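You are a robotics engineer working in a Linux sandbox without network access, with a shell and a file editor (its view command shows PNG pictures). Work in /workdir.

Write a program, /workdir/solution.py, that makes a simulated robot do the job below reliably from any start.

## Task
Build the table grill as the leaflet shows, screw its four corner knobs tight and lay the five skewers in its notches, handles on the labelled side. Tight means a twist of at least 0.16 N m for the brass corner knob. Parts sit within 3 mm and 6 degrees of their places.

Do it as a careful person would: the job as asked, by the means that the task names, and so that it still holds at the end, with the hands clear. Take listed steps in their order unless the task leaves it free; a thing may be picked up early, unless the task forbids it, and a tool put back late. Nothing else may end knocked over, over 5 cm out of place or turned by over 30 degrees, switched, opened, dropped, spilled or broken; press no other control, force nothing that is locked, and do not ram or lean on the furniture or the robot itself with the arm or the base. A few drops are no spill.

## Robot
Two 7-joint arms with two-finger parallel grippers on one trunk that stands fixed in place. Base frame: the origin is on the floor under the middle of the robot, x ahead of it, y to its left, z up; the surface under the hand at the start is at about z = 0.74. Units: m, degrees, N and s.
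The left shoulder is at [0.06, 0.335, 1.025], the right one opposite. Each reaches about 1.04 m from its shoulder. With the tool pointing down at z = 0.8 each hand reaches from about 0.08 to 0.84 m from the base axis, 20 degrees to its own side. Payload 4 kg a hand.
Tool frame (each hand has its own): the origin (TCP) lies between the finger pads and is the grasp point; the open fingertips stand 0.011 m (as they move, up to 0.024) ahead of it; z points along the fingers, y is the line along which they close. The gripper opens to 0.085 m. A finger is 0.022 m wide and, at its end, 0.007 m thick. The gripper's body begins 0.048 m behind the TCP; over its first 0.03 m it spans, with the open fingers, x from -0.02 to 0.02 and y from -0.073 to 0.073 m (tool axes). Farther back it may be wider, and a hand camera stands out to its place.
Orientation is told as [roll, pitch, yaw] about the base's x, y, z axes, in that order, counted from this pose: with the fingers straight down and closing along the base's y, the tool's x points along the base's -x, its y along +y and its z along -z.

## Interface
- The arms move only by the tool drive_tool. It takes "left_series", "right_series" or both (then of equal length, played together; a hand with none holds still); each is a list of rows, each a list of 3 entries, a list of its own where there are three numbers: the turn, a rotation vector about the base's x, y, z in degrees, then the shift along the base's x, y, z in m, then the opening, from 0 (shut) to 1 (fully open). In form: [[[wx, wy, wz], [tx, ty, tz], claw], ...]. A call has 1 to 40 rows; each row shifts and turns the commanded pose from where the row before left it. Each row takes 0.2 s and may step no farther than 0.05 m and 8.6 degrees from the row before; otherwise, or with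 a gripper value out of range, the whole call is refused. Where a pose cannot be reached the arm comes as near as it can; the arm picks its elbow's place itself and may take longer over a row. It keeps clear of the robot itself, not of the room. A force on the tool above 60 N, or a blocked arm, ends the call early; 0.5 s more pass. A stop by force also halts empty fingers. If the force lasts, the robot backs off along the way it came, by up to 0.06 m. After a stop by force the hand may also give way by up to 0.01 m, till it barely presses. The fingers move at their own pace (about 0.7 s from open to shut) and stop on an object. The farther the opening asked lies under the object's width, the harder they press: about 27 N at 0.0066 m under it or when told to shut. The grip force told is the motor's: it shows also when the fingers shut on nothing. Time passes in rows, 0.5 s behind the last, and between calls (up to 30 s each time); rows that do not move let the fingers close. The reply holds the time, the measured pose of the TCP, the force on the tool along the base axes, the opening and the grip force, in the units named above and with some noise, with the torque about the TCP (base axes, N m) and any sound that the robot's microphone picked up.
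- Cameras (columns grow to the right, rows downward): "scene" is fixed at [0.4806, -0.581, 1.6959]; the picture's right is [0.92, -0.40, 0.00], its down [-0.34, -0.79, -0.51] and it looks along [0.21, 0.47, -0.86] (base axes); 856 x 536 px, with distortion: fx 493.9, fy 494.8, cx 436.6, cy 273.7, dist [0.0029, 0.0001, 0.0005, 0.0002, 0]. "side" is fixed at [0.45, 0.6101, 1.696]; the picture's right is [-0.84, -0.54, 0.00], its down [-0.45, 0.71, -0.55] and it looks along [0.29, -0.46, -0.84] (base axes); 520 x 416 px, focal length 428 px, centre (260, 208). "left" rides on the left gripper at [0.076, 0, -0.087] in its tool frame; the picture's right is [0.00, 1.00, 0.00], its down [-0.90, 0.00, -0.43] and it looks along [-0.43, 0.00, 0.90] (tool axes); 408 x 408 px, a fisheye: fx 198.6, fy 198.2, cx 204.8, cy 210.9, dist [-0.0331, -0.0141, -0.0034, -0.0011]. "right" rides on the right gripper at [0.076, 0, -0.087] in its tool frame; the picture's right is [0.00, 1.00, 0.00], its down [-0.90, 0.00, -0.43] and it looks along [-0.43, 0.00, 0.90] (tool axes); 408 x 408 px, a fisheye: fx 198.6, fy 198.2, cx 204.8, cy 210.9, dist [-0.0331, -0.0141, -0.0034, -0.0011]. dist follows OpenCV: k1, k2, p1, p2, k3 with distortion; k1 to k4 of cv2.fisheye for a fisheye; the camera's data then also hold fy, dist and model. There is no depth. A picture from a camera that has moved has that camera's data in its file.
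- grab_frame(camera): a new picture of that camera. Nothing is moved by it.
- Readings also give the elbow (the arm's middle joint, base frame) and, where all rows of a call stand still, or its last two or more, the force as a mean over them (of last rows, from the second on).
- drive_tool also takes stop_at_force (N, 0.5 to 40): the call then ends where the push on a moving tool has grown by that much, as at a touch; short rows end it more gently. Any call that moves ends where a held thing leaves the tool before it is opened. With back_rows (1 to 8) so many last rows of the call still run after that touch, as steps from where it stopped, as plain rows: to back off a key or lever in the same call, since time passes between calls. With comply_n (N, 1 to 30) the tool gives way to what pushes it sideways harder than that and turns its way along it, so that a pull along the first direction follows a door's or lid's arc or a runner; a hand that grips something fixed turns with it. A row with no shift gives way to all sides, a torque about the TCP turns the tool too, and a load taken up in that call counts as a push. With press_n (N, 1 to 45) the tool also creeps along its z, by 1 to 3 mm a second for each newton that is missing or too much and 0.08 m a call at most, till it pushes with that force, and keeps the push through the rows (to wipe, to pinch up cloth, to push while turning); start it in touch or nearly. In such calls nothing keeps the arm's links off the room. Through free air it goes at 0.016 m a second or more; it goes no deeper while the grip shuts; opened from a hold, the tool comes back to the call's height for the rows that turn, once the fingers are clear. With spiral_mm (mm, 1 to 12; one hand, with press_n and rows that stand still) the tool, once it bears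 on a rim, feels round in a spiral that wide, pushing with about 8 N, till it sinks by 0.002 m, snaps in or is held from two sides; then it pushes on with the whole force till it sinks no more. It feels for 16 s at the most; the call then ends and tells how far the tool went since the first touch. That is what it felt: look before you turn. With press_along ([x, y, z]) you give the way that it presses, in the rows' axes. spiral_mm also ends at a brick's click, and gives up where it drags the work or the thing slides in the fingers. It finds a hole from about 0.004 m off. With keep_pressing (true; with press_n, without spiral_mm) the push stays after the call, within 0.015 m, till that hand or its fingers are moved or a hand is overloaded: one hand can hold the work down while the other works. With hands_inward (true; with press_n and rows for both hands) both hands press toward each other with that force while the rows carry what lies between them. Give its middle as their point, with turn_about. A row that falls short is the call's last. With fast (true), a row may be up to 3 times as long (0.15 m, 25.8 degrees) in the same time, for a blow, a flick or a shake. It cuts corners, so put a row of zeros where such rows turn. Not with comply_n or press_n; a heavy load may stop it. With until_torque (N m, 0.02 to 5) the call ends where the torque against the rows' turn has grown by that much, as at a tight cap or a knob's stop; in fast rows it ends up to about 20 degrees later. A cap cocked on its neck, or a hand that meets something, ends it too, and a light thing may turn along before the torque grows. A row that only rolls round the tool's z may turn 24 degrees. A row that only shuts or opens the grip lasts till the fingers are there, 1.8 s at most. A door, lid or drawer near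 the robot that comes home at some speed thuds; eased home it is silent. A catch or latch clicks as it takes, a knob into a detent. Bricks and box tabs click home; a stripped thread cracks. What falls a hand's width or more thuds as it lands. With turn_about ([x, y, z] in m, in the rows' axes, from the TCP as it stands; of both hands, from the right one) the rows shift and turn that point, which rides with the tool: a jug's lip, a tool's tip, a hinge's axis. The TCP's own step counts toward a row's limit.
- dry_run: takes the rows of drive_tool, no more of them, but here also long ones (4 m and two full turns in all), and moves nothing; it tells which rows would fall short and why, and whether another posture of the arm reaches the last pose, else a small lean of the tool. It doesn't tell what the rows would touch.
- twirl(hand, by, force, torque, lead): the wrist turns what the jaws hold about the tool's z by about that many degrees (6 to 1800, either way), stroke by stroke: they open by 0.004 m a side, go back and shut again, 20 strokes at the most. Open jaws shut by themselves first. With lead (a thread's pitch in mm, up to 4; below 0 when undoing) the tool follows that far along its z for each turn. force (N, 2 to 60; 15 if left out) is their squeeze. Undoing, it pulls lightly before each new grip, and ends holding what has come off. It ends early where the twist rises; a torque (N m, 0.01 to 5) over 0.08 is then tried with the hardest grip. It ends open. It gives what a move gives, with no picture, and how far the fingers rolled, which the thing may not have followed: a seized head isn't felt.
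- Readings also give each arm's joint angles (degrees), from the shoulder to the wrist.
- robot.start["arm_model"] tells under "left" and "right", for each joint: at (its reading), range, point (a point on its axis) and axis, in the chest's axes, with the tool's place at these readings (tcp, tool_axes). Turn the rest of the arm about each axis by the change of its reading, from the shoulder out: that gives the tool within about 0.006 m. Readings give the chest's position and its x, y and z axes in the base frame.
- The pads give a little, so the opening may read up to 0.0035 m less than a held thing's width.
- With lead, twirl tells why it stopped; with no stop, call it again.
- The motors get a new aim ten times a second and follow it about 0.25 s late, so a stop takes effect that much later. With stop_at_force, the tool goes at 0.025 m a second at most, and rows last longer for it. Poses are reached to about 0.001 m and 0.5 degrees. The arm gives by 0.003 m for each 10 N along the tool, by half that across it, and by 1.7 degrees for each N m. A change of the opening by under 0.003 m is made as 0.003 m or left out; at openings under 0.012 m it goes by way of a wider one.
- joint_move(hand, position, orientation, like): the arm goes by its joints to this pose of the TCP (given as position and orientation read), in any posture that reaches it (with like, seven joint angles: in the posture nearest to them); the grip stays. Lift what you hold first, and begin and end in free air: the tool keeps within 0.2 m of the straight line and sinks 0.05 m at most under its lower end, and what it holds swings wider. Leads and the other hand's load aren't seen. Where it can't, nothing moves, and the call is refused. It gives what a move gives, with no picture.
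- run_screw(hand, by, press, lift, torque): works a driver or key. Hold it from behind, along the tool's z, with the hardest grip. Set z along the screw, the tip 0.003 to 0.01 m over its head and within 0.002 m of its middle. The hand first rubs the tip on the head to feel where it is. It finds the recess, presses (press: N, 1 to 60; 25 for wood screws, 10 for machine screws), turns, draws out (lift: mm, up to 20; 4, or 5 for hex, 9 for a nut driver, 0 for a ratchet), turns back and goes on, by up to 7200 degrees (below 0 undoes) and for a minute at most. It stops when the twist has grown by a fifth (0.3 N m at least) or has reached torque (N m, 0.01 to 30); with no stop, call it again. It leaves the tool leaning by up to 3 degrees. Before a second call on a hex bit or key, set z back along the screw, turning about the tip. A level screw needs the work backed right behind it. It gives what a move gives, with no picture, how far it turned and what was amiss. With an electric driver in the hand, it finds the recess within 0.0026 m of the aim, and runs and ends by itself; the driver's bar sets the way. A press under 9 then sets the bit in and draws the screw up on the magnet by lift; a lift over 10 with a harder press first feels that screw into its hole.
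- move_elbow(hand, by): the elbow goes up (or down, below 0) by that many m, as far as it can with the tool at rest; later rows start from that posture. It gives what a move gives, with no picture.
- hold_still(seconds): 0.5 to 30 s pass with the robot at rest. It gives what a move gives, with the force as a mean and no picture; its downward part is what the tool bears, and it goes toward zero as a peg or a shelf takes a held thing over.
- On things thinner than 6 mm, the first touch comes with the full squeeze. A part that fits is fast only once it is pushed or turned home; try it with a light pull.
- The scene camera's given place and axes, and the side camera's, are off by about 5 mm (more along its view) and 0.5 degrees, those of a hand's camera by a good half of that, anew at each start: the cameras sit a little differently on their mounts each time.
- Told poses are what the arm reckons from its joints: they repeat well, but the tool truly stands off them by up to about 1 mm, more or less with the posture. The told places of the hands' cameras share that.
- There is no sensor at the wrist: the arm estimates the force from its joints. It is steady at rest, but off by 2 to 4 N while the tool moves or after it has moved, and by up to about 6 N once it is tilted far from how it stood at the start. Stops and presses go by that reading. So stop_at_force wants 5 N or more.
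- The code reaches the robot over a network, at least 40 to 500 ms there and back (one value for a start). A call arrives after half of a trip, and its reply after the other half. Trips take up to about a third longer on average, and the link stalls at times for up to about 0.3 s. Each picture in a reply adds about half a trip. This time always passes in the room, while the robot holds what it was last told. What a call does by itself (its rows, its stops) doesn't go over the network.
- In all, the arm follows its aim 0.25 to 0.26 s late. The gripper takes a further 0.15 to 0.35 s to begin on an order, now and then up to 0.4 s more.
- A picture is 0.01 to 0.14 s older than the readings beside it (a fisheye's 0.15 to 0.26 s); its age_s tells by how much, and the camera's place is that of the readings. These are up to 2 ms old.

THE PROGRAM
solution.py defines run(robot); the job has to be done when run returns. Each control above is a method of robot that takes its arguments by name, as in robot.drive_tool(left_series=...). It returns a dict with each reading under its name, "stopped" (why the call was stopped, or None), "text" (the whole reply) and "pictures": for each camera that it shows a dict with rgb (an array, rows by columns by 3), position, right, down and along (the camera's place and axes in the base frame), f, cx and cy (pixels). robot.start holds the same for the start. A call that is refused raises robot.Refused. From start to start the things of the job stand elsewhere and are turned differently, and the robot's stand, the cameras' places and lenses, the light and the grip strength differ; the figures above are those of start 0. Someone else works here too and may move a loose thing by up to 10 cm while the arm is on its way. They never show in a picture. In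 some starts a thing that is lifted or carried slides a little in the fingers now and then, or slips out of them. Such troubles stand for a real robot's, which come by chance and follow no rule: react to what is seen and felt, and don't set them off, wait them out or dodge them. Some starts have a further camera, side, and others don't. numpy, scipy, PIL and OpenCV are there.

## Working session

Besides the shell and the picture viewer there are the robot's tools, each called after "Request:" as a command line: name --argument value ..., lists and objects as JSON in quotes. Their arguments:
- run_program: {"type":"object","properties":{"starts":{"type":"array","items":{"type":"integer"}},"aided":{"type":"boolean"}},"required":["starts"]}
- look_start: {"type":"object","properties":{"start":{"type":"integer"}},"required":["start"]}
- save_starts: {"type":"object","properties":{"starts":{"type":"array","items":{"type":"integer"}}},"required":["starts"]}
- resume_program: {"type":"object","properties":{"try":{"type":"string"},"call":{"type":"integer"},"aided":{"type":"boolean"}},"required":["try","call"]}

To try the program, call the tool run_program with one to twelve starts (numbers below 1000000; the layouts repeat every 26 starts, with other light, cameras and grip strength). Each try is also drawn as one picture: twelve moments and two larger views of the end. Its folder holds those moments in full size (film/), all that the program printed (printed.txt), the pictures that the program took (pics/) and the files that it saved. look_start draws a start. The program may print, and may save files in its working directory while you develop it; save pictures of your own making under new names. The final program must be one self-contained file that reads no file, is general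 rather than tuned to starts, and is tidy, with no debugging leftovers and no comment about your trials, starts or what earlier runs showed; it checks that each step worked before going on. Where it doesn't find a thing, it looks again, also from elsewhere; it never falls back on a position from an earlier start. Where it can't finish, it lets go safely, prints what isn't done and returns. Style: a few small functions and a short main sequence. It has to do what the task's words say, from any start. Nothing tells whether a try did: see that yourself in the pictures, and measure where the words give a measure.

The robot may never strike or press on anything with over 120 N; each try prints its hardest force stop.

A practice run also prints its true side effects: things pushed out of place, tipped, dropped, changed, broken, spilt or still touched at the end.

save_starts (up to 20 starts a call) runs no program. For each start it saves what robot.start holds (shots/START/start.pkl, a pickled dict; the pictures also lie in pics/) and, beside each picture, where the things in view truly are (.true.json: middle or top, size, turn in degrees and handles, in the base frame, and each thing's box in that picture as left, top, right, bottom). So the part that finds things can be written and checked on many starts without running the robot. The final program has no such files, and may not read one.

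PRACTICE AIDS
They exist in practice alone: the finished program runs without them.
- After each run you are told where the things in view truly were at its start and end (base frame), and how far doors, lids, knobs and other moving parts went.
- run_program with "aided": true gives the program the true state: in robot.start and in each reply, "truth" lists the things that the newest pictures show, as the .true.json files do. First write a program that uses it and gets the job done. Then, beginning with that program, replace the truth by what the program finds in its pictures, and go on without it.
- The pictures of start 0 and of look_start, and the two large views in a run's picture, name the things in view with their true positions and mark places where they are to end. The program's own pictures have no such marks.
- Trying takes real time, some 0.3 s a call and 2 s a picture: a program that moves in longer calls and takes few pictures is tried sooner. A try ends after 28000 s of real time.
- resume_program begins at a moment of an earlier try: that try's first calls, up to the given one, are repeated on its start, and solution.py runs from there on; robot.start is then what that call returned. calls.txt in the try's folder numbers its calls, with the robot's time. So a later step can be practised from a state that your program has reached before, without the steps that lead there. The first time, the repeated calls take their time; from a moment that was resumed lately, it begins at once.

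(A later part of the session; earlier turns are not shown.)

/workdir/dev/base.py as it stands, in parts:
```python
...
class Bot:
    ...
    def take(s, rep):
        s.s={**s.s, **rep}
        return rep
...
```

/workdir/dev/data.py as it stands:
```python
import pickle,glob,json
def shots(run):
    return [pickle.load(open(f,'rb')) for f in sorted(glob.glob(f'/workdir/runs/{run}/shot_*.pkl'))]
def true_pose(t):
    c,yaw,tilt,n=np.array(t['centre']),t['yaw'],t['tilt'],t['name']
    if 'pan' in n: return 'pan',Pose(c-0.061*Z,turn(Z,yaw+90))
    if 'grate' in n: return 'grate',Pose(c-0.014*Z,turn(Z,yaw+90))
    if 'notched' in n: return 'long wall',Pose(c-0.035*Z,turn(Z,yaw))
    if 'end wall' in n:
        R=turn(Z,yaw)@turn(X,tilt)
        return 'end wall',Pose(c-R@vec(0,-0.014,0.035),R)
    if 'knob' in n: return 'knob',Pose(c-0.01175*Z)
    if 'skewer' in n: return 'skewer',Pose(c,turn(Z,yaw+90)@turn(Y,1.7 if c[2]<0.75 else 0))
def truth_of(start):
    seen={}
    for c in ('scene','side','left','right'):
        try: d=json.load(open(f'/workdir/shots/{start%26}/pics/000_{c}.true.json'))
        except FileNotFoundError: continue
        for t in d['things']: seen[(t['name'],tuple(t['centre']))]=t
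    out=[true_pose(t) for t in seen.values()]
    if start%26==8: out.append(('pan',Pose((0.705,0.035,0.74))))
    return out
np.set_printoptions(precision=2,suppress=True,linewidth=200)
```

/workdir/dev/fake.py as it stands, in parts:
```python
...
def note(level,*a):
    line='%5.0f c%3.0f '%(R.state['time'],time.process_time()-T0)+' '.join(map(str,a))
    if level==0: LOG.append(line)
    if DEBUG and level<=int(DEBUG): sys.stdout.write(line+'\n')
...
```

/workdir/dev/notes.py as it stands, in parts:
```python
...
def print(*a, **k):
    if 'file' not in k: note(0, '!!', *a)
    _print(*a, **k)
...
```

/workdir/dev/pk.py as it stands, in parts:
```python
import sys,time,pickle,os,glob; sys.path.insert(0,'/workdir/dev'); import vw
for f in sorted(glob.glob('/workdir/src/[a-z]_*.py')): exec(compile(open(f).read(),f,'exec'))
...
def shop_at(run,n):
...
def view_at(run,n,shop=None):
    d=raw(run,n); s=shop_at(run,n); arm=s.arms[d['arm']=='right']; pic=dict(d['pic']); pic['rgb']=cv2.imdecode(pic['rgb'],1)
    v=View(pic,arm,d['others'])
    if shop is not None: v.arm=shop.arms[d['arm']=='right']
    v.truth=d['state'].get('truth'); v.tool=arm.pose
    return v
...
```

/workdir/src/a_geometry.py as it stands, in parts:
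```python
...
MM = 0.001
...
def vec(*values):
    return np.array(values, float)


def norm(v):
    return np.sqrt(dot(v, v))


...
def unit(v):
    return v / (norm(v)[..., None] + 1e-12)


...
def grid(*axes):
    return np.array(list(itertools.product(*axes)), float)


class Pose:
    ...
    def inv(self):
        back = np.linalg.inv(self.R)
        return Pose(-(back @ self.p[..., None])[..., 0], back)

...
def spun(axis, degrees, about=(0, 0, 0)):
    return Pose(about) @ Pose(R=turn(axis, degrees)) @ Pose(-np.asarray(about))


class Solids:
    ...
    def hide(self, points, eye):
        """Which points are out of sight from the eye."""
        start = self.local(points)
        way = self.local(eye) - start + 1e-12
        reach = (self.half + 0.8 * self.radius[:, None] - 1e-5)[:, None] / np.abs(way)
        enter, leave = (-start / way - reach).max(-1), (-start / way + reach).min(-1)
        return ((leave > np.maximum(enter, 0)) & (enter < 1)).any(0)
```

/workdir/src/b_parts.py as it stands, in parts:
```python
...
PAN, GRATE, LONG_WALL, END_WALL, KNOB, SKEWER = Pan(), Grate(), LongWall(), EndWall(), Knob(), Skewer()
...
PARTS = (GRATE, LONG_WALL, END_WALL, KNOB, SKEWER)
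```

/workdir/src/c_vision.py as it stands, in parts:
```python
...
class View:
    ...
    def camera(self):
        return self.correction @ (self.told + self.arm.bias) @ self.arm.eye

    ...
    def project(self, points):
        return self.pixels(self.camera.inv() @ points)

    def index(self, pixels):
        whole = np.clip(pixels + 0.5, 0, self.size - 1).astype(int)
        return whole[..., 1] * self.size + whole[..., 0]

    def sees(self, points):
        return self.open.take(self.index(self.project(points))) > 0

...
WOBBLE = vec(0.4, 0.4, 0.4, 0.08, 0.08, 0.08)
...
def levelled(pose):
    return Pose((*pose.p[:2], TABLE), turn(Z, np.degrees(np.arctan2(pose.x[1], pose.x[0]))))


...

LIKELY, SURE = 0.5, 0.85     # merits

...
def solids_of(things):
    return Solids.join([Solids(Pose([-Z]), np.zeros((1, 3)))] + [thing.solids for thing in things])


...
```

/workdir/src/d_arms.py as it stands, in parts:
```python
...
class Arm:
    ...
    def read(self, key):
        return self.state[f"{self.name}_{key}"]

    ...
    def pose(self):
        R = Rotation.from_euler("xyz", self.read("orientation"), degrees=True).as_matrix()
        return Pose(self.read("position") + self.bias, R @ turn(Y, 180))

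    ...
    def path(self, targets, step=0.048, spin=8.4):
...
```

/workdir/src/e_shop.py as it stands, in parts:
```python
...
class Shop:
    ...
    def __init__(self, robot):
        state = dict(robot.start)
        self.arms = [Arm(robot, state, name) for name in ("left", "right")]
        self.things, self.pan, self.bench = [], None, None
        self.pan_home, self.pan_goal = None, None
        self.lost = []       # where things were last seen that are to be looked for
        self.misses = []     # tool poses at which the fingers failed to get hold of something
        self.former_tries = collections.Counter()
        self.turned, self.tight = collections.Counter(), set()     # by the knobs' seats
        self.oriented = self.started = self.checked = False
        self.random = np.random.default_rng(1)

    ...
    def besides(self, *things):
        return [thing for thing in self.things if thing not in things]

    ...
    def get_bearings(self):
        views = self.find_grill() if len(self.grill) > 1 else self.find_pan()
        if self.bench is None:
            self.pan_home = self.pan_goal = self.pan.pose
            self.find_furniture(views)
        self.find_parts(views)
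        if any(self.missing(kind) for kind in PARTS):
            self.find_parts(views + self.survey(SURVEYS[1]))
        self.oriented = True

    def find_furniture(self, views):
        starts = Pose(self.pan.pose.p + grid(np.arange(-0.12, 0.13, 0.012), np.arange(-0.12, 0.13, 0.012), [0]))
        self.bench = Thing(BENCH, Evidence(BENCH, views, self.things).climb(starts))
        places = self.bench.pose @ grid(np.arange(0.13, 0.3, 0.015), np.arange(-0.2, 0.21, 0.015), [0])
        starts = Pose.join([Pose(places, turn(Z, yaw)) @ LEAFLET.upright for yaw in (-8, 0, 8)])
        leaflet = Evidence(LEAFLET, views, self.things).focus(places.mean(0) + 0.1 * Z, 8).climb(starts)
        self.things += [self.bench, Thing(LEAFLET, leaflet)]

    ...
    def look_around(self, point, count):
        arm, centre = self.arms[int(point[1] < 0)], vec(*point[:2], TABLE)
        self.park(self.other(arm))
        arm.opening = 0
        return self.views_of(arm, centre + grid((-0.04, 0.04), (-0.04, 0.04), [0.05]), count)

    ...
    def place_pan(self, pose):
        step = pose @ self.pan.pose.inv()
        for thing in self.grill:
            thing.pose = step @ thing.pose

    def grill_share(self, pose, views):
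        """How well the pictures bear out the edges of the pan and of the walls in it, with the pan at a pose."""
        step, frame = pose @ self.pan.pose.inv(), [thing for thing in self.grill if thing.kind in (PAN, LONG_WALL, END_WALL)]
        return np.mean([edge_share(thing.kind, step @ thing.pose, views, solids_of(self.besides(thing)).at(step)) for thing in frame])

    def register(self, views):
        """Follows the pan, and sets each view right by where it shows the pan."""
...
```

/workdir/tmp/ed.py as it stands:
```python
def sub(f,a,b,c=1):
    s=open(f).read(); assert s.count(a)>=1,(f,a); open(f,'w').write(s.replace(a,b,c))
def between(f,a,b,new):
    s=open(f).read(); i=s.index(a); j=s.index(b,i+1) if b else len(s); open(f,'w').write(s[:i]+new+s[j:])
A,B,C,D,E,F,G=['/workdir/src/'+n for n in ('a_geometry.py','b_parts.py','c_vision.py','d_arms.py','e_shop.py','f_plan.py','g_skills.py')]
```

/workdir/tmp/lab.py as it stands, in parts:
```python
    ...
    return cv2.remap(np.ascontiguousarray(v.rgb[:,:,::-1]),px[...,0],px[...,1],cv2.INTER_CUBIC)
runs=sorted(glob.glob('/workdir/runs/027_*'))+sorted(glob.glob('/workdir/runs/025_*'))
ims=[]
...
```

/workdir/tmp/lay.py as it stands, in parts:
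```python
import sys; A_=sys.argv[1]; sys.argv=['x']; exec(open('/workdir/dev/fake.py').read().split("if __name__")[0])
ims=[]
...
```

```bash
cd /workdir && cat > tmp/e.py <<'EOF'
exec(open('/workdir/tmp/ed.py').read())
between(E,'    def register(self, views):','        share = self.grill_share(self.pan.pose','''    def register(self, views):
        """Follows the pan, and sets each view right by where it shows the pan; once the walls hide much of it, they help."""
        walls = [(thing, solids_of(self.besides(thing))) for thing in self.grill if thing.kind in (LONG_WALL, END_WALL)]
        fit = functools.partial(fit_edges, PAN, solids=solids_of(self.besides(self.pan)), fitted=walls if len(walls) == 4 else ())
        near, far = (levelled(fit(self.pan.pose, views, spread=vec(mm, mm, 0.1, 0.02, 0.02, 0.4 * mm))) for mm in (1.5, 7))
        pushed = norm(far.p - near.p) > 0.002 and self.grill_share(far, views) > self.grill_share(near, views) + 0.08
        self.place_pan(far if pushed else near)
        for view in views:
            seen = fit(self.pan.pose, [view], spread=vec(0.4, 0.4, 0.4, 0.05, 0.05, 0.1), wobble=0 * WOBBLE)
            view.correction = self.pan.pose @ seen.inv()
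''')
EOF
python3 tmp/e.py; cat > tmp/lab2.py <<'EOF'
import sys; sys.path.insert(0,'/workdir/dev')
from pk import *
def contrast(shop,views,side):
    points=shop.pan.pose@(grid([68*side],range(-115,116,10),(26,28,30))*MM); label=np.abs(grid([0],range(-115,116,10),(26,28,30))[:,1])<80
    solids=solids_of(shop.besides(shop.pan)); out=[]
    for view in views:
        shown=view.sees(points)&~solids.hide(points,view.camera.p)&(unit(view.camera.p-points)@shop.pan.pose.x*side>0.2)
        grey=view.rgb.mean(2).take(view.index(view.project(points)))
        if min((shown&label).sum(),(shown&~label).sum())>=6: out.append(np.median(grey[shown&label])/np.median(grey[shown&~label]))
    return np.array(out)
np.set_printoptions(precision=2)
for r in sorted(glob.glob('/workdir/runs/027_*'))+sorted(glob.glob('/workdir/runs/025_*'))+sorted(glob.glob('/workdir/runs/024_*')):
    r=os.path.basename(r); shop=shop_at(r,21); views=[view_at(r,n,shop) for n in range(1,21)]
    print(r,contrast(shop,views,-1),contrast(shop,views,1))
EOF
python3 tmp/lab2.py
```

```text
027_start52 [2.13 2.16 1.91 2.02] []
027_start53 [2.2  2.17 2.22 2.26] []
027_start56 [2.26 2.19 2.34 2.23] []
027_start57 [2.02 2.03 2.01 2.11] []
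027_start60 [2.54 2.32 2.48 2.18] []
027_start61 [2.17 1.99 2.15 1.93] []
027_start63 [2.33 2.26 2.2  2.21] []
027_start64 [2.19 2.25 2.11 2.01] []
027_start65 [1.97 2.   2.14 1.89] []
027_start69 [2.05 2.18 2.29] []
027_start70 [2.07 2.01 2.09 2.03] []
027_start71 [1.92 1.85 1.93 1.98] []
025_start28 [2.16 1.95 2.17 2.33] []
025_start29 [2.17 2.16 2.08] []
025_start32 [2.12 2.24 2.11 2.25] []
025_start33 [2.48 2.38 1.93 2.45 2.17] []
025_start36 [2.24 1.99 1.99 2.58 2.45] []
025_start40 [2.4  2.21 2.43] []
025_start41 [2.39 2.25 2.46] []
025_start42 [2.6  2.41 2.26] []
025_start47 [1.95 1.96 1.91 2.08] []
025_start48 [2.32 2.02 2.37 2.12] []
025_start49 [2.22 2.13 2.13 1.9 ] []
025_start51 [2.19 2.   2.28] []
024_start1 [2.12 1.99 2.09 2.27] []
024_start10 [2.25 2.16 2.05 2.44 2.45] []
024_start24 [1.42 1.89 1.62 1.42 1.55] []
024_start3 [2.24 2.08 2.27] []
```

```bash
cd /workdir && grep -n "\.seats" src/*.py dev/fake.py | cut -c1-170; sed -n 70,140p dev/fake.py | cut -c1-260
```

```text
src/e_shop.py:182:        return len(kind.seats) - sum(thing.kind is kind for thing in self.things)
src/e_shop.py:188:                homes += [self.pan.pose @ seat for seat in kind.seats if self.occupant(seat) is None and self.started]
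src/e_shop.py:217:        seats = [(pose, -0.03) for pose in (self.pan.pose @ seat for seat in kind.seats) if norm(pose.p - thing.pose.p) < 0.012]
src/f_plan.py:109:        built = [Thing(PAN, shop.pan_home)] + [Thing(k, shop.pan_home @ seat) for k in PARTS[:index + 1] for seat in k.seats]
src/g_skills.py:212:    carry(shop, [thing], min(thing.kind.seats, key=lambda seat: norm(shop.pan.pose @ seat.p - thing.pose.p)), True)
src/g_skills.py:371:        for number, seat in enumerate(kind.seats, 1):
dev/fake.py:61:        for seat in t.kind.seats:
            for n,rows in S.items():
                w,t,c=rows[i]; a=s.arms[n]
                assert len(rows)<=40 and norm(vec(*w))<=8.6*(1+2*fast) and norm(vec(*t))<=0.05*(1+2*fast),(w,t)
                s.grip(a,c*OPEN); new=Pose(a.pose.p+t,turn(vec(*w))@a.pose.R); reach,bend,_,tw,_=a.posture(new)
                if reach>0.7345 or bend>117 or abs(tw)>178: note(0,'FAKE reach %.3f bend %.0f twist %.0f'%(reach,bend,tw)); return s.reply(None,'out of reach')
                s.put(a,new)
                k=s.held.get(n,(None,))[0]
                if k is not None and k.kind is KNOB and k.seat:
                    s.turn[k]+=float(vec(*w)@a.pose.z)
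                    if s.turn[k]>2130: return s.reply('the twist rose')
                elif i%2==0 or i==len(rows)-1: s.check(a)
                if s.hook and s.hook(s,a): return s.reply('the held thing left the tool')
        s.state['time']+=1.0
        return s.reply()
    def twirl(s,hand,**o):
        k=min((t for t in s.true if t.kind is KNOB),key=lambda t:norm(t.middle-s.arms[hand].pose.p))
        s.turn[k]+=min(o['by'],2140-s.turn[k]); s.state['time']+=60
        if s.turn[k]>2130 and k.pose.p[2]>0.855: k.pose=k.pose+-0.006*Z
        return s.reply('rose' if s.turn[k]>2130 else None)
    def move_elbow(s,**o): return s.reply()
    def joint_move(s,hand,position,orientation,like):
        s.put(s.arms[hand],Pose(position,Rotation.from_euler('xyz',orientation,degrees=True).as_matrix()@turn(Y,180))); return s.reply()
LOG=[]
def note(level,*a):
    line='%5.0f c%3.0f '%(R.state['time'],time.process_time()-T0)+' '.join(map(str,a))
    if level==0: LOG.append(line)
    if DEBUG and level<=int(DEBUG): sys.stdout.write(line+'\n')
pk.note=note; pk.start_notes=lambda shop:None; pk.knob_truth=lambda *a:''; pk.print=lambda *a:note(0,'!!',*a)
class V:
    def __init__(s,arm): s.arm=arm; s.camera=arm.pose@MOUNT; s.correction=Pose()
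def nearest(thing): return min((t for t in R.true if t.kind is thing.kind),key=lambda t:norm(t.middle-thing.middle))
def find_parts(self,views,places=None):
    for t in R.true:
        if t.kind in PARTS and self.missing(t.kind) and all(norm(o.middle-t.middle)>0.008 for o in self.things if o.kind is t.kind): self.things.append(Thing(t.kind,t.pose))
def find_pan(self):
    self.survey(SURVEYS[0]); self.pan=Thing(PAN,[t for t in R.true if t.kind is PAN][0].pose); self.things=[self.pan]
    for arm in self.arms[::-1]: self.pan_views(arm)
    return []
def find_furniture(self,views):
    self.things+=[Thing(t.kind,t.pose) for t in R.true if t.kind in(BENCH,LEAFLET)]; self.bench=self.things[1]
def refine(self,thing,views,scale=0.5):
    t=nearest(thing)
    if norm(t.middle-thing.middle)>0.015: raise Gone(thing)
    thing.pose=thing.kind.like(t.pose,thing.pose)
def see_load(self,arm,views,scale=1):
    arm.load.pose=arm.load.kind.like(R.held[arm.name][0].pose,arm.load.pose); arm.hold=arm.load.pose.inv()@arm.pose
Shop.find_parts,Shop.find_pan,Shop.find_furniture,Shop.refine,Shop.see_load=find_parts,find_pan,find_furniture,refine,see_load
Shop.look=lambda self,arm:V(arm); Shop.register=lambda self,views:self.place_pan(nearest(self.pan).pose); pk.table_colour=lambda v:1
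FULL=pickle.load(open('/workdir/tmp/layouts.pkl','rb'))
def world(start):
    return [Thing(KINDS[n],Pose(p,Rm)) for n,p,Rm in FULL[start%26]]
def play(start,change=None,hook=None):
    global R,T0
    T0=time.process_time(); LOG.clear(); truth=world(start)
    if change: change(truth)
    R=Fake(start,truth); R.hook=hook; run(R)
    ok=sum(bool(t.seat) for t in truth)==15 and sum(v>2130 for v in R.turn.values())==4
    plans=[l for l in LOG if ' plan ' in l]; bad=[l for l in LOG if '!! While' in l or 'drawn' in l or 'FAKE' in l or 'Not done' in l]
    cost=[float(l.split(' True ')[0].split()[-1]) for l in plans if ' True ' in l]
    out='%d %s t%.0f c%.0f relays %d slides %d maxcost %.1f'%(start,'ok' if ok else 'FAILED',R.state['time'],time.process_time()-T0,sum(' False ' in l for l in plans)//2,sum(' slide ' in l for l in LOG),max(cost,default=0))
    sys.stdout.write(out+(' HITS %s'%R.hits if R.hits else '')+''.join('\n      '+l[:150] for l in bad[:6])+'\n'); sys.stdout.flush()
    return ok
if __name__=='__main__':
    for s in map(int,sys.argv[1].split(',')): play(s)
```

```bash
cd /workdir && cat src/a_geometry.py
```

```text
"""Builds the table grill: grates, long walls, end walls, corner knobs, skewers.

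The hand cameras find every part by fitting its model to their pictures. A planner picks the hand and the grasp,
with a regrasp on the table where one grasp won't do. Every step is checked and redone if need be.
Lengths are in metres and angles in degrees, except in the part drawings, which are in millimetres.
"""
import collections
import contextlib
import functools
import itertools

import cv2
import numpy as np
from scipy.ndimage import map_coordinates
from scipy.spatial.transform import Rotation

cv2.setNumThreads(1)
X, Y, Z = np.eye(3)
MM = 0.001
TABLE = 0.74
PLUS_MINUS = (1, -1)


class Trouble(Exception):
    """A step did not work out; the job goes on from a fresh look."""


class Stuck(Trouble):
    """An arm did not get where it was sent."""


class NoWay(Trouble):
    """An arm has no clear way to a pose."""


class Gone(Trouble):
    """A thing is not where it was last seen."""

    def __str__(self):
        return f"the {self.args[0].kind.name} is not where it was"


class Slip(Gone):
    """A part is no longer in the hand."""

    def __str__(self):
        return f"the {self.args[0].kind.name} has slipped from the hand"


class OutOfReach(Gone):
    """A part can't be moved from where it seems to be."""

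    def __str__(self):
        return f"there is no way to move the {self.args[0].kind.name}"


# ---------------------------------------------------------------- geometry

def vec(*values):
    return np.array(values, float)


def norm(v):
    return np.sqrt(dot(v, v))


def dot(a, b):
    return np.einsum("...i,...i", a, b)


def unit(v):
    return v / (norm(v)[..., None] + 1e-12)


def sin(degrees):
    return np.sin(np.radians(degrees))


def cos(degrees):
    return np.cos(np.radians(degrees))


def angle(a, b):
    return np.degrees(np.arctan2(norm(np.cross(a, b)), dot(a, b)))


def turn(axis, degrees=1.0):
    spin = np.asarray(axis, float) * np.radians(degrees)[..., None]
    return Rotation.from_rotvec(spin.reshape(-1, 3)).as_matrix().reshape(spin.shape + (3,))


def rotvec(R):
    return Rotation.from_matrix(R).as_rotvec(degrees=True)


def grid(*axes):
    return np.array(list(itertools.product(*axes)), float)


class Pose:
    """A rigid frame with origin p and rotation R, or an array of such frames."""

    def __init__(self, p=(0, 0, 0), R=np.eye(3)):
        p, R = np.asarray(p, float), np.asarray(R, float)
        shape = np.broadcast_shapes(p.shape[:-1], R.shape[:-2])
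        self.p, self.R = np.broadcast_to(p, shape + (3,)), np.broadcast_to(R, shape + (3, 3))
        self.x, self.y, self.z = np.moveaxis(self.R, -1, 0)

    @staticmethod
    def join(poses):
        return Pose(np.vstack([a.p.reshape(-1, 3) for a in poses]), np.vstack([a.R.reshape(-1, 3, 3) for a in poses]))

    def __len__(self):
        return len(self.p)

    def __getitem__(self, index):
        return Pose(self.p[index], self.R[index])

    def __matmul__(self, other):
        if isinstance(other, Pose):
            return Pose(self.p + (self.R @ other.p[..., None])[..., 0], self.R @ other.R)
        other = np.asarray(other)
        return other @ np.swapaxes(self.R, -1, -2) + (self.p if other.ndim == 1 else self.p[..., None, :])

    def __iter__(self):
        return (self[i] for i in range(len(self)))

    def __add__(self, shift):
        return Pose(self.p + shift, self.R)

    def inv(self):
        back = np.linalg.inv(self.R)
        return Pose(-(back @ self.p[..., None])[..., 0], back)

    def back(self, distance):
        return self + self.z * -np.asarray(distance)[..., None]

    def nudged(self, twist):
        """Shifted and turned along its own axes by a vector of three millimetres and three degrees."""
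        return self @ Pose(twist[..., :3] * MM, turn(twist[..., 3:]))

    def twist_to(self, other):
        step = self.inv() @ other
        return np.concatenate([step.p / MM, rotvec(step.R)], axis=-1)


def twists_about(frame):
    """The unit twists along a frame's axes, as twists along the axes in which the frame is given."""
    return Pose().twist_to(frame.nudged(0.01 * np.eye(6)) @ frame.inv()) * 100


def spun(axis, degrees, about=(0, 0, 0)):
    return Pose(about) @ Pose(R=turn(axis, degrees)) @ Pose(-np.asarray(about))


class Solids:
    """Boxes, given by their frames and half sizes, and rounded off by a radius; a ball is a box of no size."""

    def __init__(self, frames, half, radius=0.0):
        self.frames, self.half, self.radius = frames, half, np.broadcast_to(radius, len(half))

    @staticmethod
    def drawn(ranges):
        """From rows of x, y and z ranges in millimetres."""
        ranges = np.array(ranges, float) * MM
        return Solids(Pose(ranges.mean(2)), np.ptp(ranges, axis=2) / 2)

    @staticmethod
    def of_balls(balls):
        return Solids(Pose(balls[:, :3]), 0 * balls[:, :3], balls[:, 3])

    @staticmethod
    def join(groups):
        return Solids(Pose.join([g.frames for g in groups]), np.vstack([g.half for g in groups]),
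                      np.concatenate([g.radius for g in groups]))

    def __getitem__(self, index):
        return Solids(self.frames[index], self.half[index], self.radius[index])

    def at(self, pose):
        return Solids(pose @ self.frames, self.half, self.radius)

    def local(self, points):
        return (np.reshape(points, (1, -1, 3)) - self.frames.p[:, None]) @ self.frames.R

    def distances(self, points):
        excess = np.abs(self.local(points)) - self.half[:, None]
        return norm(np.maximum(excess, 0)) + np.minimum(excess.max(-1), 0) - self.radius[:, None]

    def gaps(self, pose, balls):
        """The gap between each box nearby and a set of balls at a pose."""
        centres = pose @ balls[:, :3]
        near = self[self.distances(centres.mean(0))[:, 0] < norm(centres - centres.mean(0)).max() + 0.08]
        return (near.distances(centres) - balls[:, 3]).min(1)

    def clearance(self, poses, balls):
        return np.array([self.gaps(pose, balls).min(initial=0.05) for pose in poses])

    def bar(self, poses, balls, margin):
        """Whether balls that move through these poses get nearer to a box than a margin, and than they began."""
        gaps = np.array([(self.distances(pose @ balls[:, :3]) - balls[:, 3]).min(1) for pose in poses])
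        return (gaps < np.minimum(gaps[0], margin) - 0.0005).any()

    def hide(self, points, eye):
        """Which points are out of sight from the eye."""
        start = self.local(points)
        way = self.local(eye) - start + 1e-12
        reach = (self.half + 0.8 * self.radius[:, None] - 1e-5)[:, None] / np.abs(way)
        enter, leave = (-start / way - reach).max(-1), (-start / way + reach).min(-1)
        return ((leave > np.maximum(enter, 0)) & (enter < 1)).any(0)
```

```bash
cd /workdir && cat > tmp/e.py <<'EOF'
exec(open('/workdir/tmp/ed.py').read())
sub(E,"        self.pan_home, self.pan_goal = None, None\n","        self.pan_home, self.pan_goal = None, None\n        self.seats = {kind: kind.seats for kind in PARTS}\n")
sub(E,"for seat in kind.seats if self.occupant","for seat in self.seats[kind] if self.occupant")
sub(E,"for seat in kind.seats) if norm","for seat in self.seats[kind]) if norm")
sub(F,"for seat in k.seats]","for seat in shop.seats[k]]")
sub(G,"min(thing.kind.seats, key","min(shop.seats[thing.kind], key")
sub(G,"enumerate(kind.seats, 1)","enumerate(shop.seats[kind], 1)")
sub(E,"""            self.find_furniture(views)
""","""            self.read_label(views)
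            self.find_furniture(views)
""")
sub(E,"""    def find_furniture(self, views):""","""    def read_label(self, views):
        \"\"\"Turns the skewers' seats round if the pan's near side does not bear the label.\"\"\"
        contrasts = label_contrasts(self.pan.pose, views) or label_contrasts(self.pan.pose, self.look_around(self.pan.pose.p, 4))
        note(0, 'label', np.round(contrasts, 1))  #dev
        if max(contrasts, default=2) < 1.2:
            self.seats[SKEWER] = [spun(Z, 180) @ seat for seat in SKEWER.seats[::-1]]

    def find_furniture(self, views):""")
sub(C,"""LIKELY, SURE =""","""def label_contrasts(pan, views):
    \"\"\"For each view that shows the pan's near side, how much lighter that is where a label would be than beside it.\"\"\"
    strip, contrasts = grid([-68], range(-115, 116, 10), (26, 28, 30)), []
    points, middle = pan @ (strip * MM), np.abs(strip[:, 1]) < 80
    for view in views:
        shown = view.sees(points) & (unit(points - view.camera.p) @ pan.x > 0.2)
        grey = view.rgb.mean(2).take(view.index(view.project(points))) + 1
        if min((shown & middle).sum(), (shown & ~middle).sum()) > 5:
            contrasts.append(np.median(grey[shown & middle]) / np.median(grey[shown & ~middle]))
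    return contrasts


LIKELY, SURE =""")
sub('/workdir/dev/fake.py',"for seat in t.kind.seats:","for seat in t.kind.seats+[spun(Z,180)@q for q in t.kind.seats if t.kind is SKEWER]:")
sub('/workdir/dev/fake.py',"FULL=pickle","pk.label_contrasts=lambda *a:[float(os.environ.get('LAB',2))]\nFULL=pickle")
EOF
python3 tmp/e.py; cat > tmp/lab2.py <<'EOF'
import sys; sys.path.insert(0,'/workdir/dev')
from pk import *
np.set_printoptions(precision=2)
for r in sorted(glob.glob('/workdir/runs/02[457]_*')):
    r=os.path.basename(r); shop=shop_at(r,21); views=[view_at(r,n,shop) for n in range(1,21)]
    print(r[9:],'%.2f'%max(label_contrasts(shop.pan.pose,views)),len(label_contrasts(shop.pan.pose,views)),end=' | ')
EOF
python3 tmp/lab2.py; echo; (LAB=1 timeout 400 python3 dev/fake.py 0,9,24 > tmp/f1.txt 2>&1 & timeout 400 python3 dev/fake.py 13,20,5 > tmp/f2.txt 2>&1; wait); tail -n 12 tmp/f1.txt tmp/f2.txt | cut -c1-250
```

```text
1 2.25 4 | 10 2.43 5 | 24 1.88 5 | 3 2.26 3 | 28 2.31 4 | 29 2.15 3 | 32 2.23 4 | 33 2.46 5 | 36 2.54 5 | 40 2.41 3 | 41 2.44 3 | 42 2.58 3 | 47 2.07 4 | 48 2.35 4 | 49 2.20 4 | 51 2.27 3 | 52 2.14 4 | 53 2.24 4 | 56 2.31 4 | 57 2.09 4 | 60 2.51 4 | 61 2.16 4 | 63 2.31 4 | 64 2.22 4 | 65 2.12 4 | 69 2.28 3 | 70 2.08 4 | 71 1.97 4 | 
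==> tmp/f1.txt <==
  File "/workdir/src/d_arms.py", line 116, in call
    reply = getattr(self.robot, control)(**arguments)
  File "/workdir/dev/fake.py", line 73, in drive_tool
    s.grip(a,c*OPEN); new=Pose(a.pose.p+t,turn(vec(*w))@a.pose.R); reach,bend,_,tw,_=a.posture(new)
    ~~~~~~^^^^^^^^^^
  File "/workdir/dev/fake.py", line 44, in grip
    if n in s.held: s.release(s.held.pop(n)[0])
                    ~~~~~~~~~^^^^^^^^^^^^^^^^^^
  File "/workdir/dev/fake.py", line 61, in release
    for seat in t.kind.seats+[spun(Z,180)@q for q in t.kind.seats if t.kind is SKEWER]:
                ~~~~~~~~~~~~^~~~~~~~~~~~~~~~~~~~~~~~~~~~~~~~~~~~~~~~~~~~~~~~~~~~~~~~~~
TypeError: can only concatenate tuple (not "list") to tuple

==> tmp/f2.txt <==
  File "/workdir/src/d_arms.py", line 116, in call
    reply = getattr(self.robot, control)(**arguments)
  File "/workdir/dev/fake.py", line 73, in drive_tool
    s.grip(a,c*OPEN); new=Pose(a.pose.p+t,turn(vec(*w))@a.pose.R); reach,bend,_,tw,_=a.posture(new)
    ~~~~~~^^^^^^^^^^
  File "/workdir/dev/fake.py", line 44, in grip
    if n in s.held: s.release(s.held.pop(n)[0])
                    ~~~~~~~~~^^^^^^^^^^^^^^^^^^
  File "/workdir/dev/fake.py", line 61, in release
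    for seat in t.kind.seats+[spun(Z,180)@q for q in t.kind.seats if t.kind is SKEWER]:
                ~~~~~~~~~~~~^~~~~~~~~~~~~~~~~~~~~~~~~~~~~~~~~~~~~~~~~~~~~~~~~~~~~~~~~~
TypeError: can only concatenate tuple (not "list") to tuple
```

```bash
cd /workdir && ls && wc -l src/*.py && sed -n 45,80p dev/fake.py
```

```text
bak_src25
bak_src27
build.sh
dev
pics
runs
shots
solution.py
src
start0
tmp
   210 src/a_geometry.py
   417 src/b_parts.py
   380 src/c_vision.py
   227 src/d_arms.py
   275 src/e_shop.py
   151 src/f_plan.py
   408 src/g_skills.py
  2068 total
            s.state[n+'_finger_gap']=opening; return
        if n in s.held or a.gap==0: return
        s.state[n+'_finger_gap']=0.0
        for t in s.true:
            if t.kind is PAN:
                if min(norm(t.pose.inv()@a.pose.p-(-0.0618,y,0.108)) for y in(-.127,.127))<0.004: s.held[n]=(t,t.pose.inv()@a.pose); s.state[n+'_finger_gap']=0.0156
            elif t.kind in PARTS and norm(t.middle-a.pose.p)<0.2:
                tw=((t.pose@t.kind.same)[:,None]@t.kind.picks); tw=Pose.join([tw]).twist_to(a.pose)
                d=norm(tw*((1,1,1,.3,.3,.3) if not(t.kind is KNOB and t.seat) else (1,1,.3,0,0,0))); i,g=divmod(d.argmin(),len(t.kind.grasps))
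                if d.min()<6:
                    gr=t.kind.grasps[g]; s.state[n+'_finger_gap']=gr.width
                    if not(t.kind is KNOB and t.seat): t.seat=None; s.held[n]=(t,t.kind.same[i]@gr.hold)
                    else: s.held[n]=(t,Pose())
                    return
    def release(s,t):
        pan=[o for o in s.true if o.kind is PAN][0]
        for seat in t.kind.seats+[spun(Z,180)@q for q in t.kind.seats if t.kind is SKEWER]:
            if not t.seat and norm((pan.pose@seat).p-t.pose.p)<0.005: t.pose=t.kind.like(pan.pose@seat,t.pose); t.seat=True
        if not t.seat and t.kind is not PAN: t.pose=t.pose+Z*(TABLE-(t.pose@t.kind.corners)[:,2].min()) if t.kind is not SKEWER else t.pose+0.0015*Z
    def reply(s,stopped=None,text=''):
        return dict(s.state,stopped=stopped,text=text)
    def drive_tool(s,left_series=None,right_series=None,fast=False,until_torque=None,**o):
        S={n:r for n,r in(('left',left_series),('right',right_series)) if r}; text=''
        for i in range(len(next(iter(S.values())))):
            s.state['time']+=0.2
            for n,rows in S.items():
                w,t,c=rows[i]; a=s.arms[n]
                assert len(rows)<=40 and norm(vec(*w))<=8.6*(1+2*fast) and norm(vec(*t))<=0.05*(1+2*fast),(w,t)
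                s.grip(a,c*OPEN); new=Pose(a.pose.p+t,turn(vec(*w))@a.pose.R); reach,bend,_,tw,_=a.posture(new)
                if reach>0.7345 or bend>117 or abs(tw)>178: note(0,'FAKE reach %.3f bend %.0f twist %.0f'%(reach,bend,tw)); return s.reply(None,'out of reach')
                s.put(a,new)
                k=s.held.get(n,(None,))[0]
                if k is not None and k.kind is KNOB and k.seat:
                    s.turn[k]+=float(vec(*w)@a.pose.z)
                    if s.turn[k]>2130: return s.reply('the twist rose')
                elif i%2==0 or i==len(rows)-1: s.check(a)
```

```bash
cd /workdir && sed -i 's/for seat in t.kind.seats+\[spun/for seat in list(t.kind.seats)+[spun/' dev/fake.py && cat dev/fake.py | sed -n 1,44p; sed -n 80,200p dev/fake.py; cat build.sh; nproc
```

```text
"""Kinematic stand-in for the robot: tests planning and flow on the true layouts."""
import sys; sys.path.insert(0,'/workdir/dev')
from pk import *
import pk
exec(open('/workdir/dev/data.py').read())
import json,traceback
class Fake:
    class Refused(Exception): pass
    def __init__(s,start,truth):
        s.start={k:v for k,v in pickle.load(open(f'/workdir/shots/{start%26}/start.pkl','rb')).items() if k not in('pictures','arm_model','truth')}
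        s.state=dict(s.start); s.start['chest position']=s.state['chest position']=np.array(s.start['chest position'])
        s.arms={n:Arm(s,s.state,n) for n in('left','right')}; s.true=truth; s.held={}; s.hits={}; s.turn=collections.Counter(); s.hook=None
        for a in s.arms.values(): s.put(a,a.pose)
    def put(s,a,pose):
        n=a.name; s.state[n+'_position']=np.array(pose.p); s.state[n+'_orientation']=Rotation.from_matrix(pose.R@turn(Y,180)).as_euler('xyz',degrees=True)
        reach,bend,roll,twist,_=a.posture(pose); s.state[n+'_joint angles']=[0,0,0,0,0,0,a.side*float(twist)]
        way=unit(pose.back(WRIST).p-a.shoulder); hinge=unit(np.cross(Z+0.2*a.side*Y,way)); L=min(reach,0.734); ah=(UPPER_ARM**2-FOREARM**2+L*L)/(2*L)
        s.state[n+'_elbow']=a.shoulder+ah*way+np.sqrt(max(UPPER_ARM**2-ah*ah,0))*np.cross(way,hinge)
        if n in s.held:
            t,h=s.held[n]; new=pose@h.inv()
            if t.kind is PAN:
                if n=='left':
                    step=levelled(new)@t.pose.inv()
                    for o in s.true:
                        if o is t or o.seat: o.pose=step@o.pose
            elif not t.seat: t.pose=new
        return reach,bend
    def check(s,a):
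        mine=s.held.get(a.name,(None,))[0]; pose=a.pose; balls=hand_balls(round(a.gap,3))
        for t in s.true:
            if t is mine or (mine is not None and mine.kind is PAN and t.seat): continue
            g=t.solids.gaps(pose,balls).min(initial=1)
            if g<-0.0025 and not(t.kind is KNOB and norm(t.middle-pose.p)<0.02): s.hit('hand',a,t,g)
            if mine is not None and not mine.seat and t.kind is not BENCH and not(mine.kind is KNOB and t.kind is PAN):
                g=t.solids.gaps(mine.pose,mine.kind.hull).min(initial=1)
                if g<-0.0046: s.hit(mine.kind.name,a,t,g)
        o=s.arms['right' if a.name=='left' else 'left']; g=Solids.of_balls(o.body).gaps(Pose(),a.body).min(initial=1)
        if g<0.0: s.hit('arm',a,Thing(PAN,Pose()),g)
    def hit(s,what,a,t,g):
        k=(what,a.name,t.kind.name,int(s.state['time']//30)*30); s.hits[k]=min(s.hits.get(k,0),round(float(g)*1000,1)); note(1,'HIT',k,'%.1f'%(g*1000),(a.pose.p*1000).round(),(t.middle*1000).round(),[f.name for f in traceback.extract_stack() if f.filename[-11:-9] in('g_',) or 'g_skills' in f.filename][-3:])
    def grip(s,a,opening):
        n=a.name
        if opening>0:
            if n in s.held: s.release(s.held.pop(n)[0])
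                elif i%2==0 or i==len(rows)-1: s.check(a)
                if s.hook and s.hook(s,a): return s.reply('the held thing left the tool')
        s.state['time']+=1.0
        return s.reply()
    def twirl(s,hand,**o):
        k=min((t for t in s.true if t.kind is KNOB),key=lambda t:norm(t.middle-s.arms[hand].pose.p))
        s.turn[k]+=min(o['by'],2140-s.turn[k]); s.state['time']+=60
        if s.turn[k]>2130 and k.pose.p[2]>0.855: k.pose=k.pose+-0.006*Z
        return s.reply('rose' if s.turn[k]>2130 else None)
    def move_elbow(s,**o): return s.reply()
    def joint_move(s,hand,position,orientation,like):
        s.put(s.arms[hand],Pose(position,Rotation.from_euler('xyz',orientation,degrees=True).as_matrix()@turn(Y,180))); return s.reply()
LOG=[]
def note(level,*a):
    line='%5.0f c%3.0f '%(R.state['time'],time.process_time()-T0)+' '.join(map(str,a))
    if level==0: LOG.append(line)
    if DEBUG and level<=int(DEBUG): sys.stdout.write(line+'\n')
pk.note=note; pk.start_notes=lambda shop:None; pk.knob_truth=lambda *a:''; pk.print=lambda *a:note(0,'!!',*a)
class V:
    def __init__(s,arm): s.arm=arm; s.camera=arm.pose@MOUNT; s.correction=Pose()
def nearest(thing): return min((t for t in R.true if t.kind is thing.kind),key=lambda t:norm(t.middle-thing.middle))
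def find_parts(self,views,places=None):
    for t in R.true:
        if t.kind in PARTS and self.missing(t.kind) and all(norm(o.middle-t.middle)>0.008 for o in self.things if o.kind is t.kind): self.things.append(Thing(t.kind,t.pose))
def find_pan(self):
    self.survey(SURVEYS[0]); self.pan=Thing(PAN,[t for t in R.true if t.kind is PAN][0].pose); self.things=[self.pan]
    for arm in self.arms[::-1]: self.pan_views(arm)
    return []
def find_furniture(self,views):
    self.things+=[Thing(t.kind,t.pose) for t in R.true if t.kind in(BENCH,LEAFLET)]; self.bench=self.things[1]
def refine(self,thing,views,scale=0.5):
    t=nearest(thing)
    if norm(t.middle-thing.middle)>0.015: raise Gone(thing)
    thing.pose=thing.kind.like(t.pose,thing.pose)
def see_load(self,arm,views,scale=1):
    arm.load.pose=arm.load.kind.like(R.held[arm.name][0].pose,arm.load.pose); arm.hold=arm.load.pose.inv()@arm.pose
Shop.find_parts,Shop.find_pan,Shop.find_furniture,Shop.refine,Shop.see_load=find_parts,find_pan,find_furniture,refine,see_load
Shop.look=lambda self,arm:V(arm); Shop.register=lambda self,views:self.place_pan(nearest(self.pan).pose); pk.table_colour=lambda v:1
pk.label_contrasts=lambda *a:[float(os.environ.get('LAB',2))]
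FULL=pickle.load(open('/workdir/tmp/layouts.pkl','rb'))
def world(start):
    return [Thing(KINDS[n],Pose(p,Rm)) for n,p,Rm in FULL[start%26]]
def play(start,change=None,hook=None):
    global R,T0
    T0=time.process_time(); LOG.clear(); truth=world(start)
    if change: change(truth)
    R=Fake(start,truth); R.hook=hook; run(R)
    ok=sum(bool(t.seat) for t in truth)==15 and sum(v>2130 for v in R.turn.values())==4
    plans=[l for l in LOG if ' plan ' in l]; bad=[l for l in LOG if '!! While' in l or 'drawn' in l or 'FAKE' in l or 'Not done' in l]
    cost=[float(l.split(' True ')[0].split()[-1]) for l in plans if ' True ' in l]
    out='%d %s t%.0f c%.0f relays %d slides %d maxcost %.1f'%(start,'ok' if ok else 'FAILED',R.state['time'],time.process_time()-T0,sum(' False ' in l for l in plans)//2,sum(' slide ' in l for l in LOG),max(cost,default=0))
    sys.stdout.write(out+(' HITS %s'%R.hits if R.hits else '')+''.join('\n      '+l[:150] for l in bad[:6])+'\n'); sys.stdout.flush()
    return ok
if __name__=='__main__':
    for s in map(int,sys.argv[1].split(',')): play(s)
#!/bin/bash
# ./build.sh dev [experiment.py]  |  ./build.sh final
cd /workdir
if [ "$1" = final ]; then cat src/[a-z]_*.py | grep -v '#dev$' > solution.py
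else cat src/[a-z]_*.py dev/notes.py $2 > solution.py; fi
python3 -c "import ast;ast.parse(open('solution.py').read())"; python3 -m pyflakes solution.py 2>/dev/null | head
2
```

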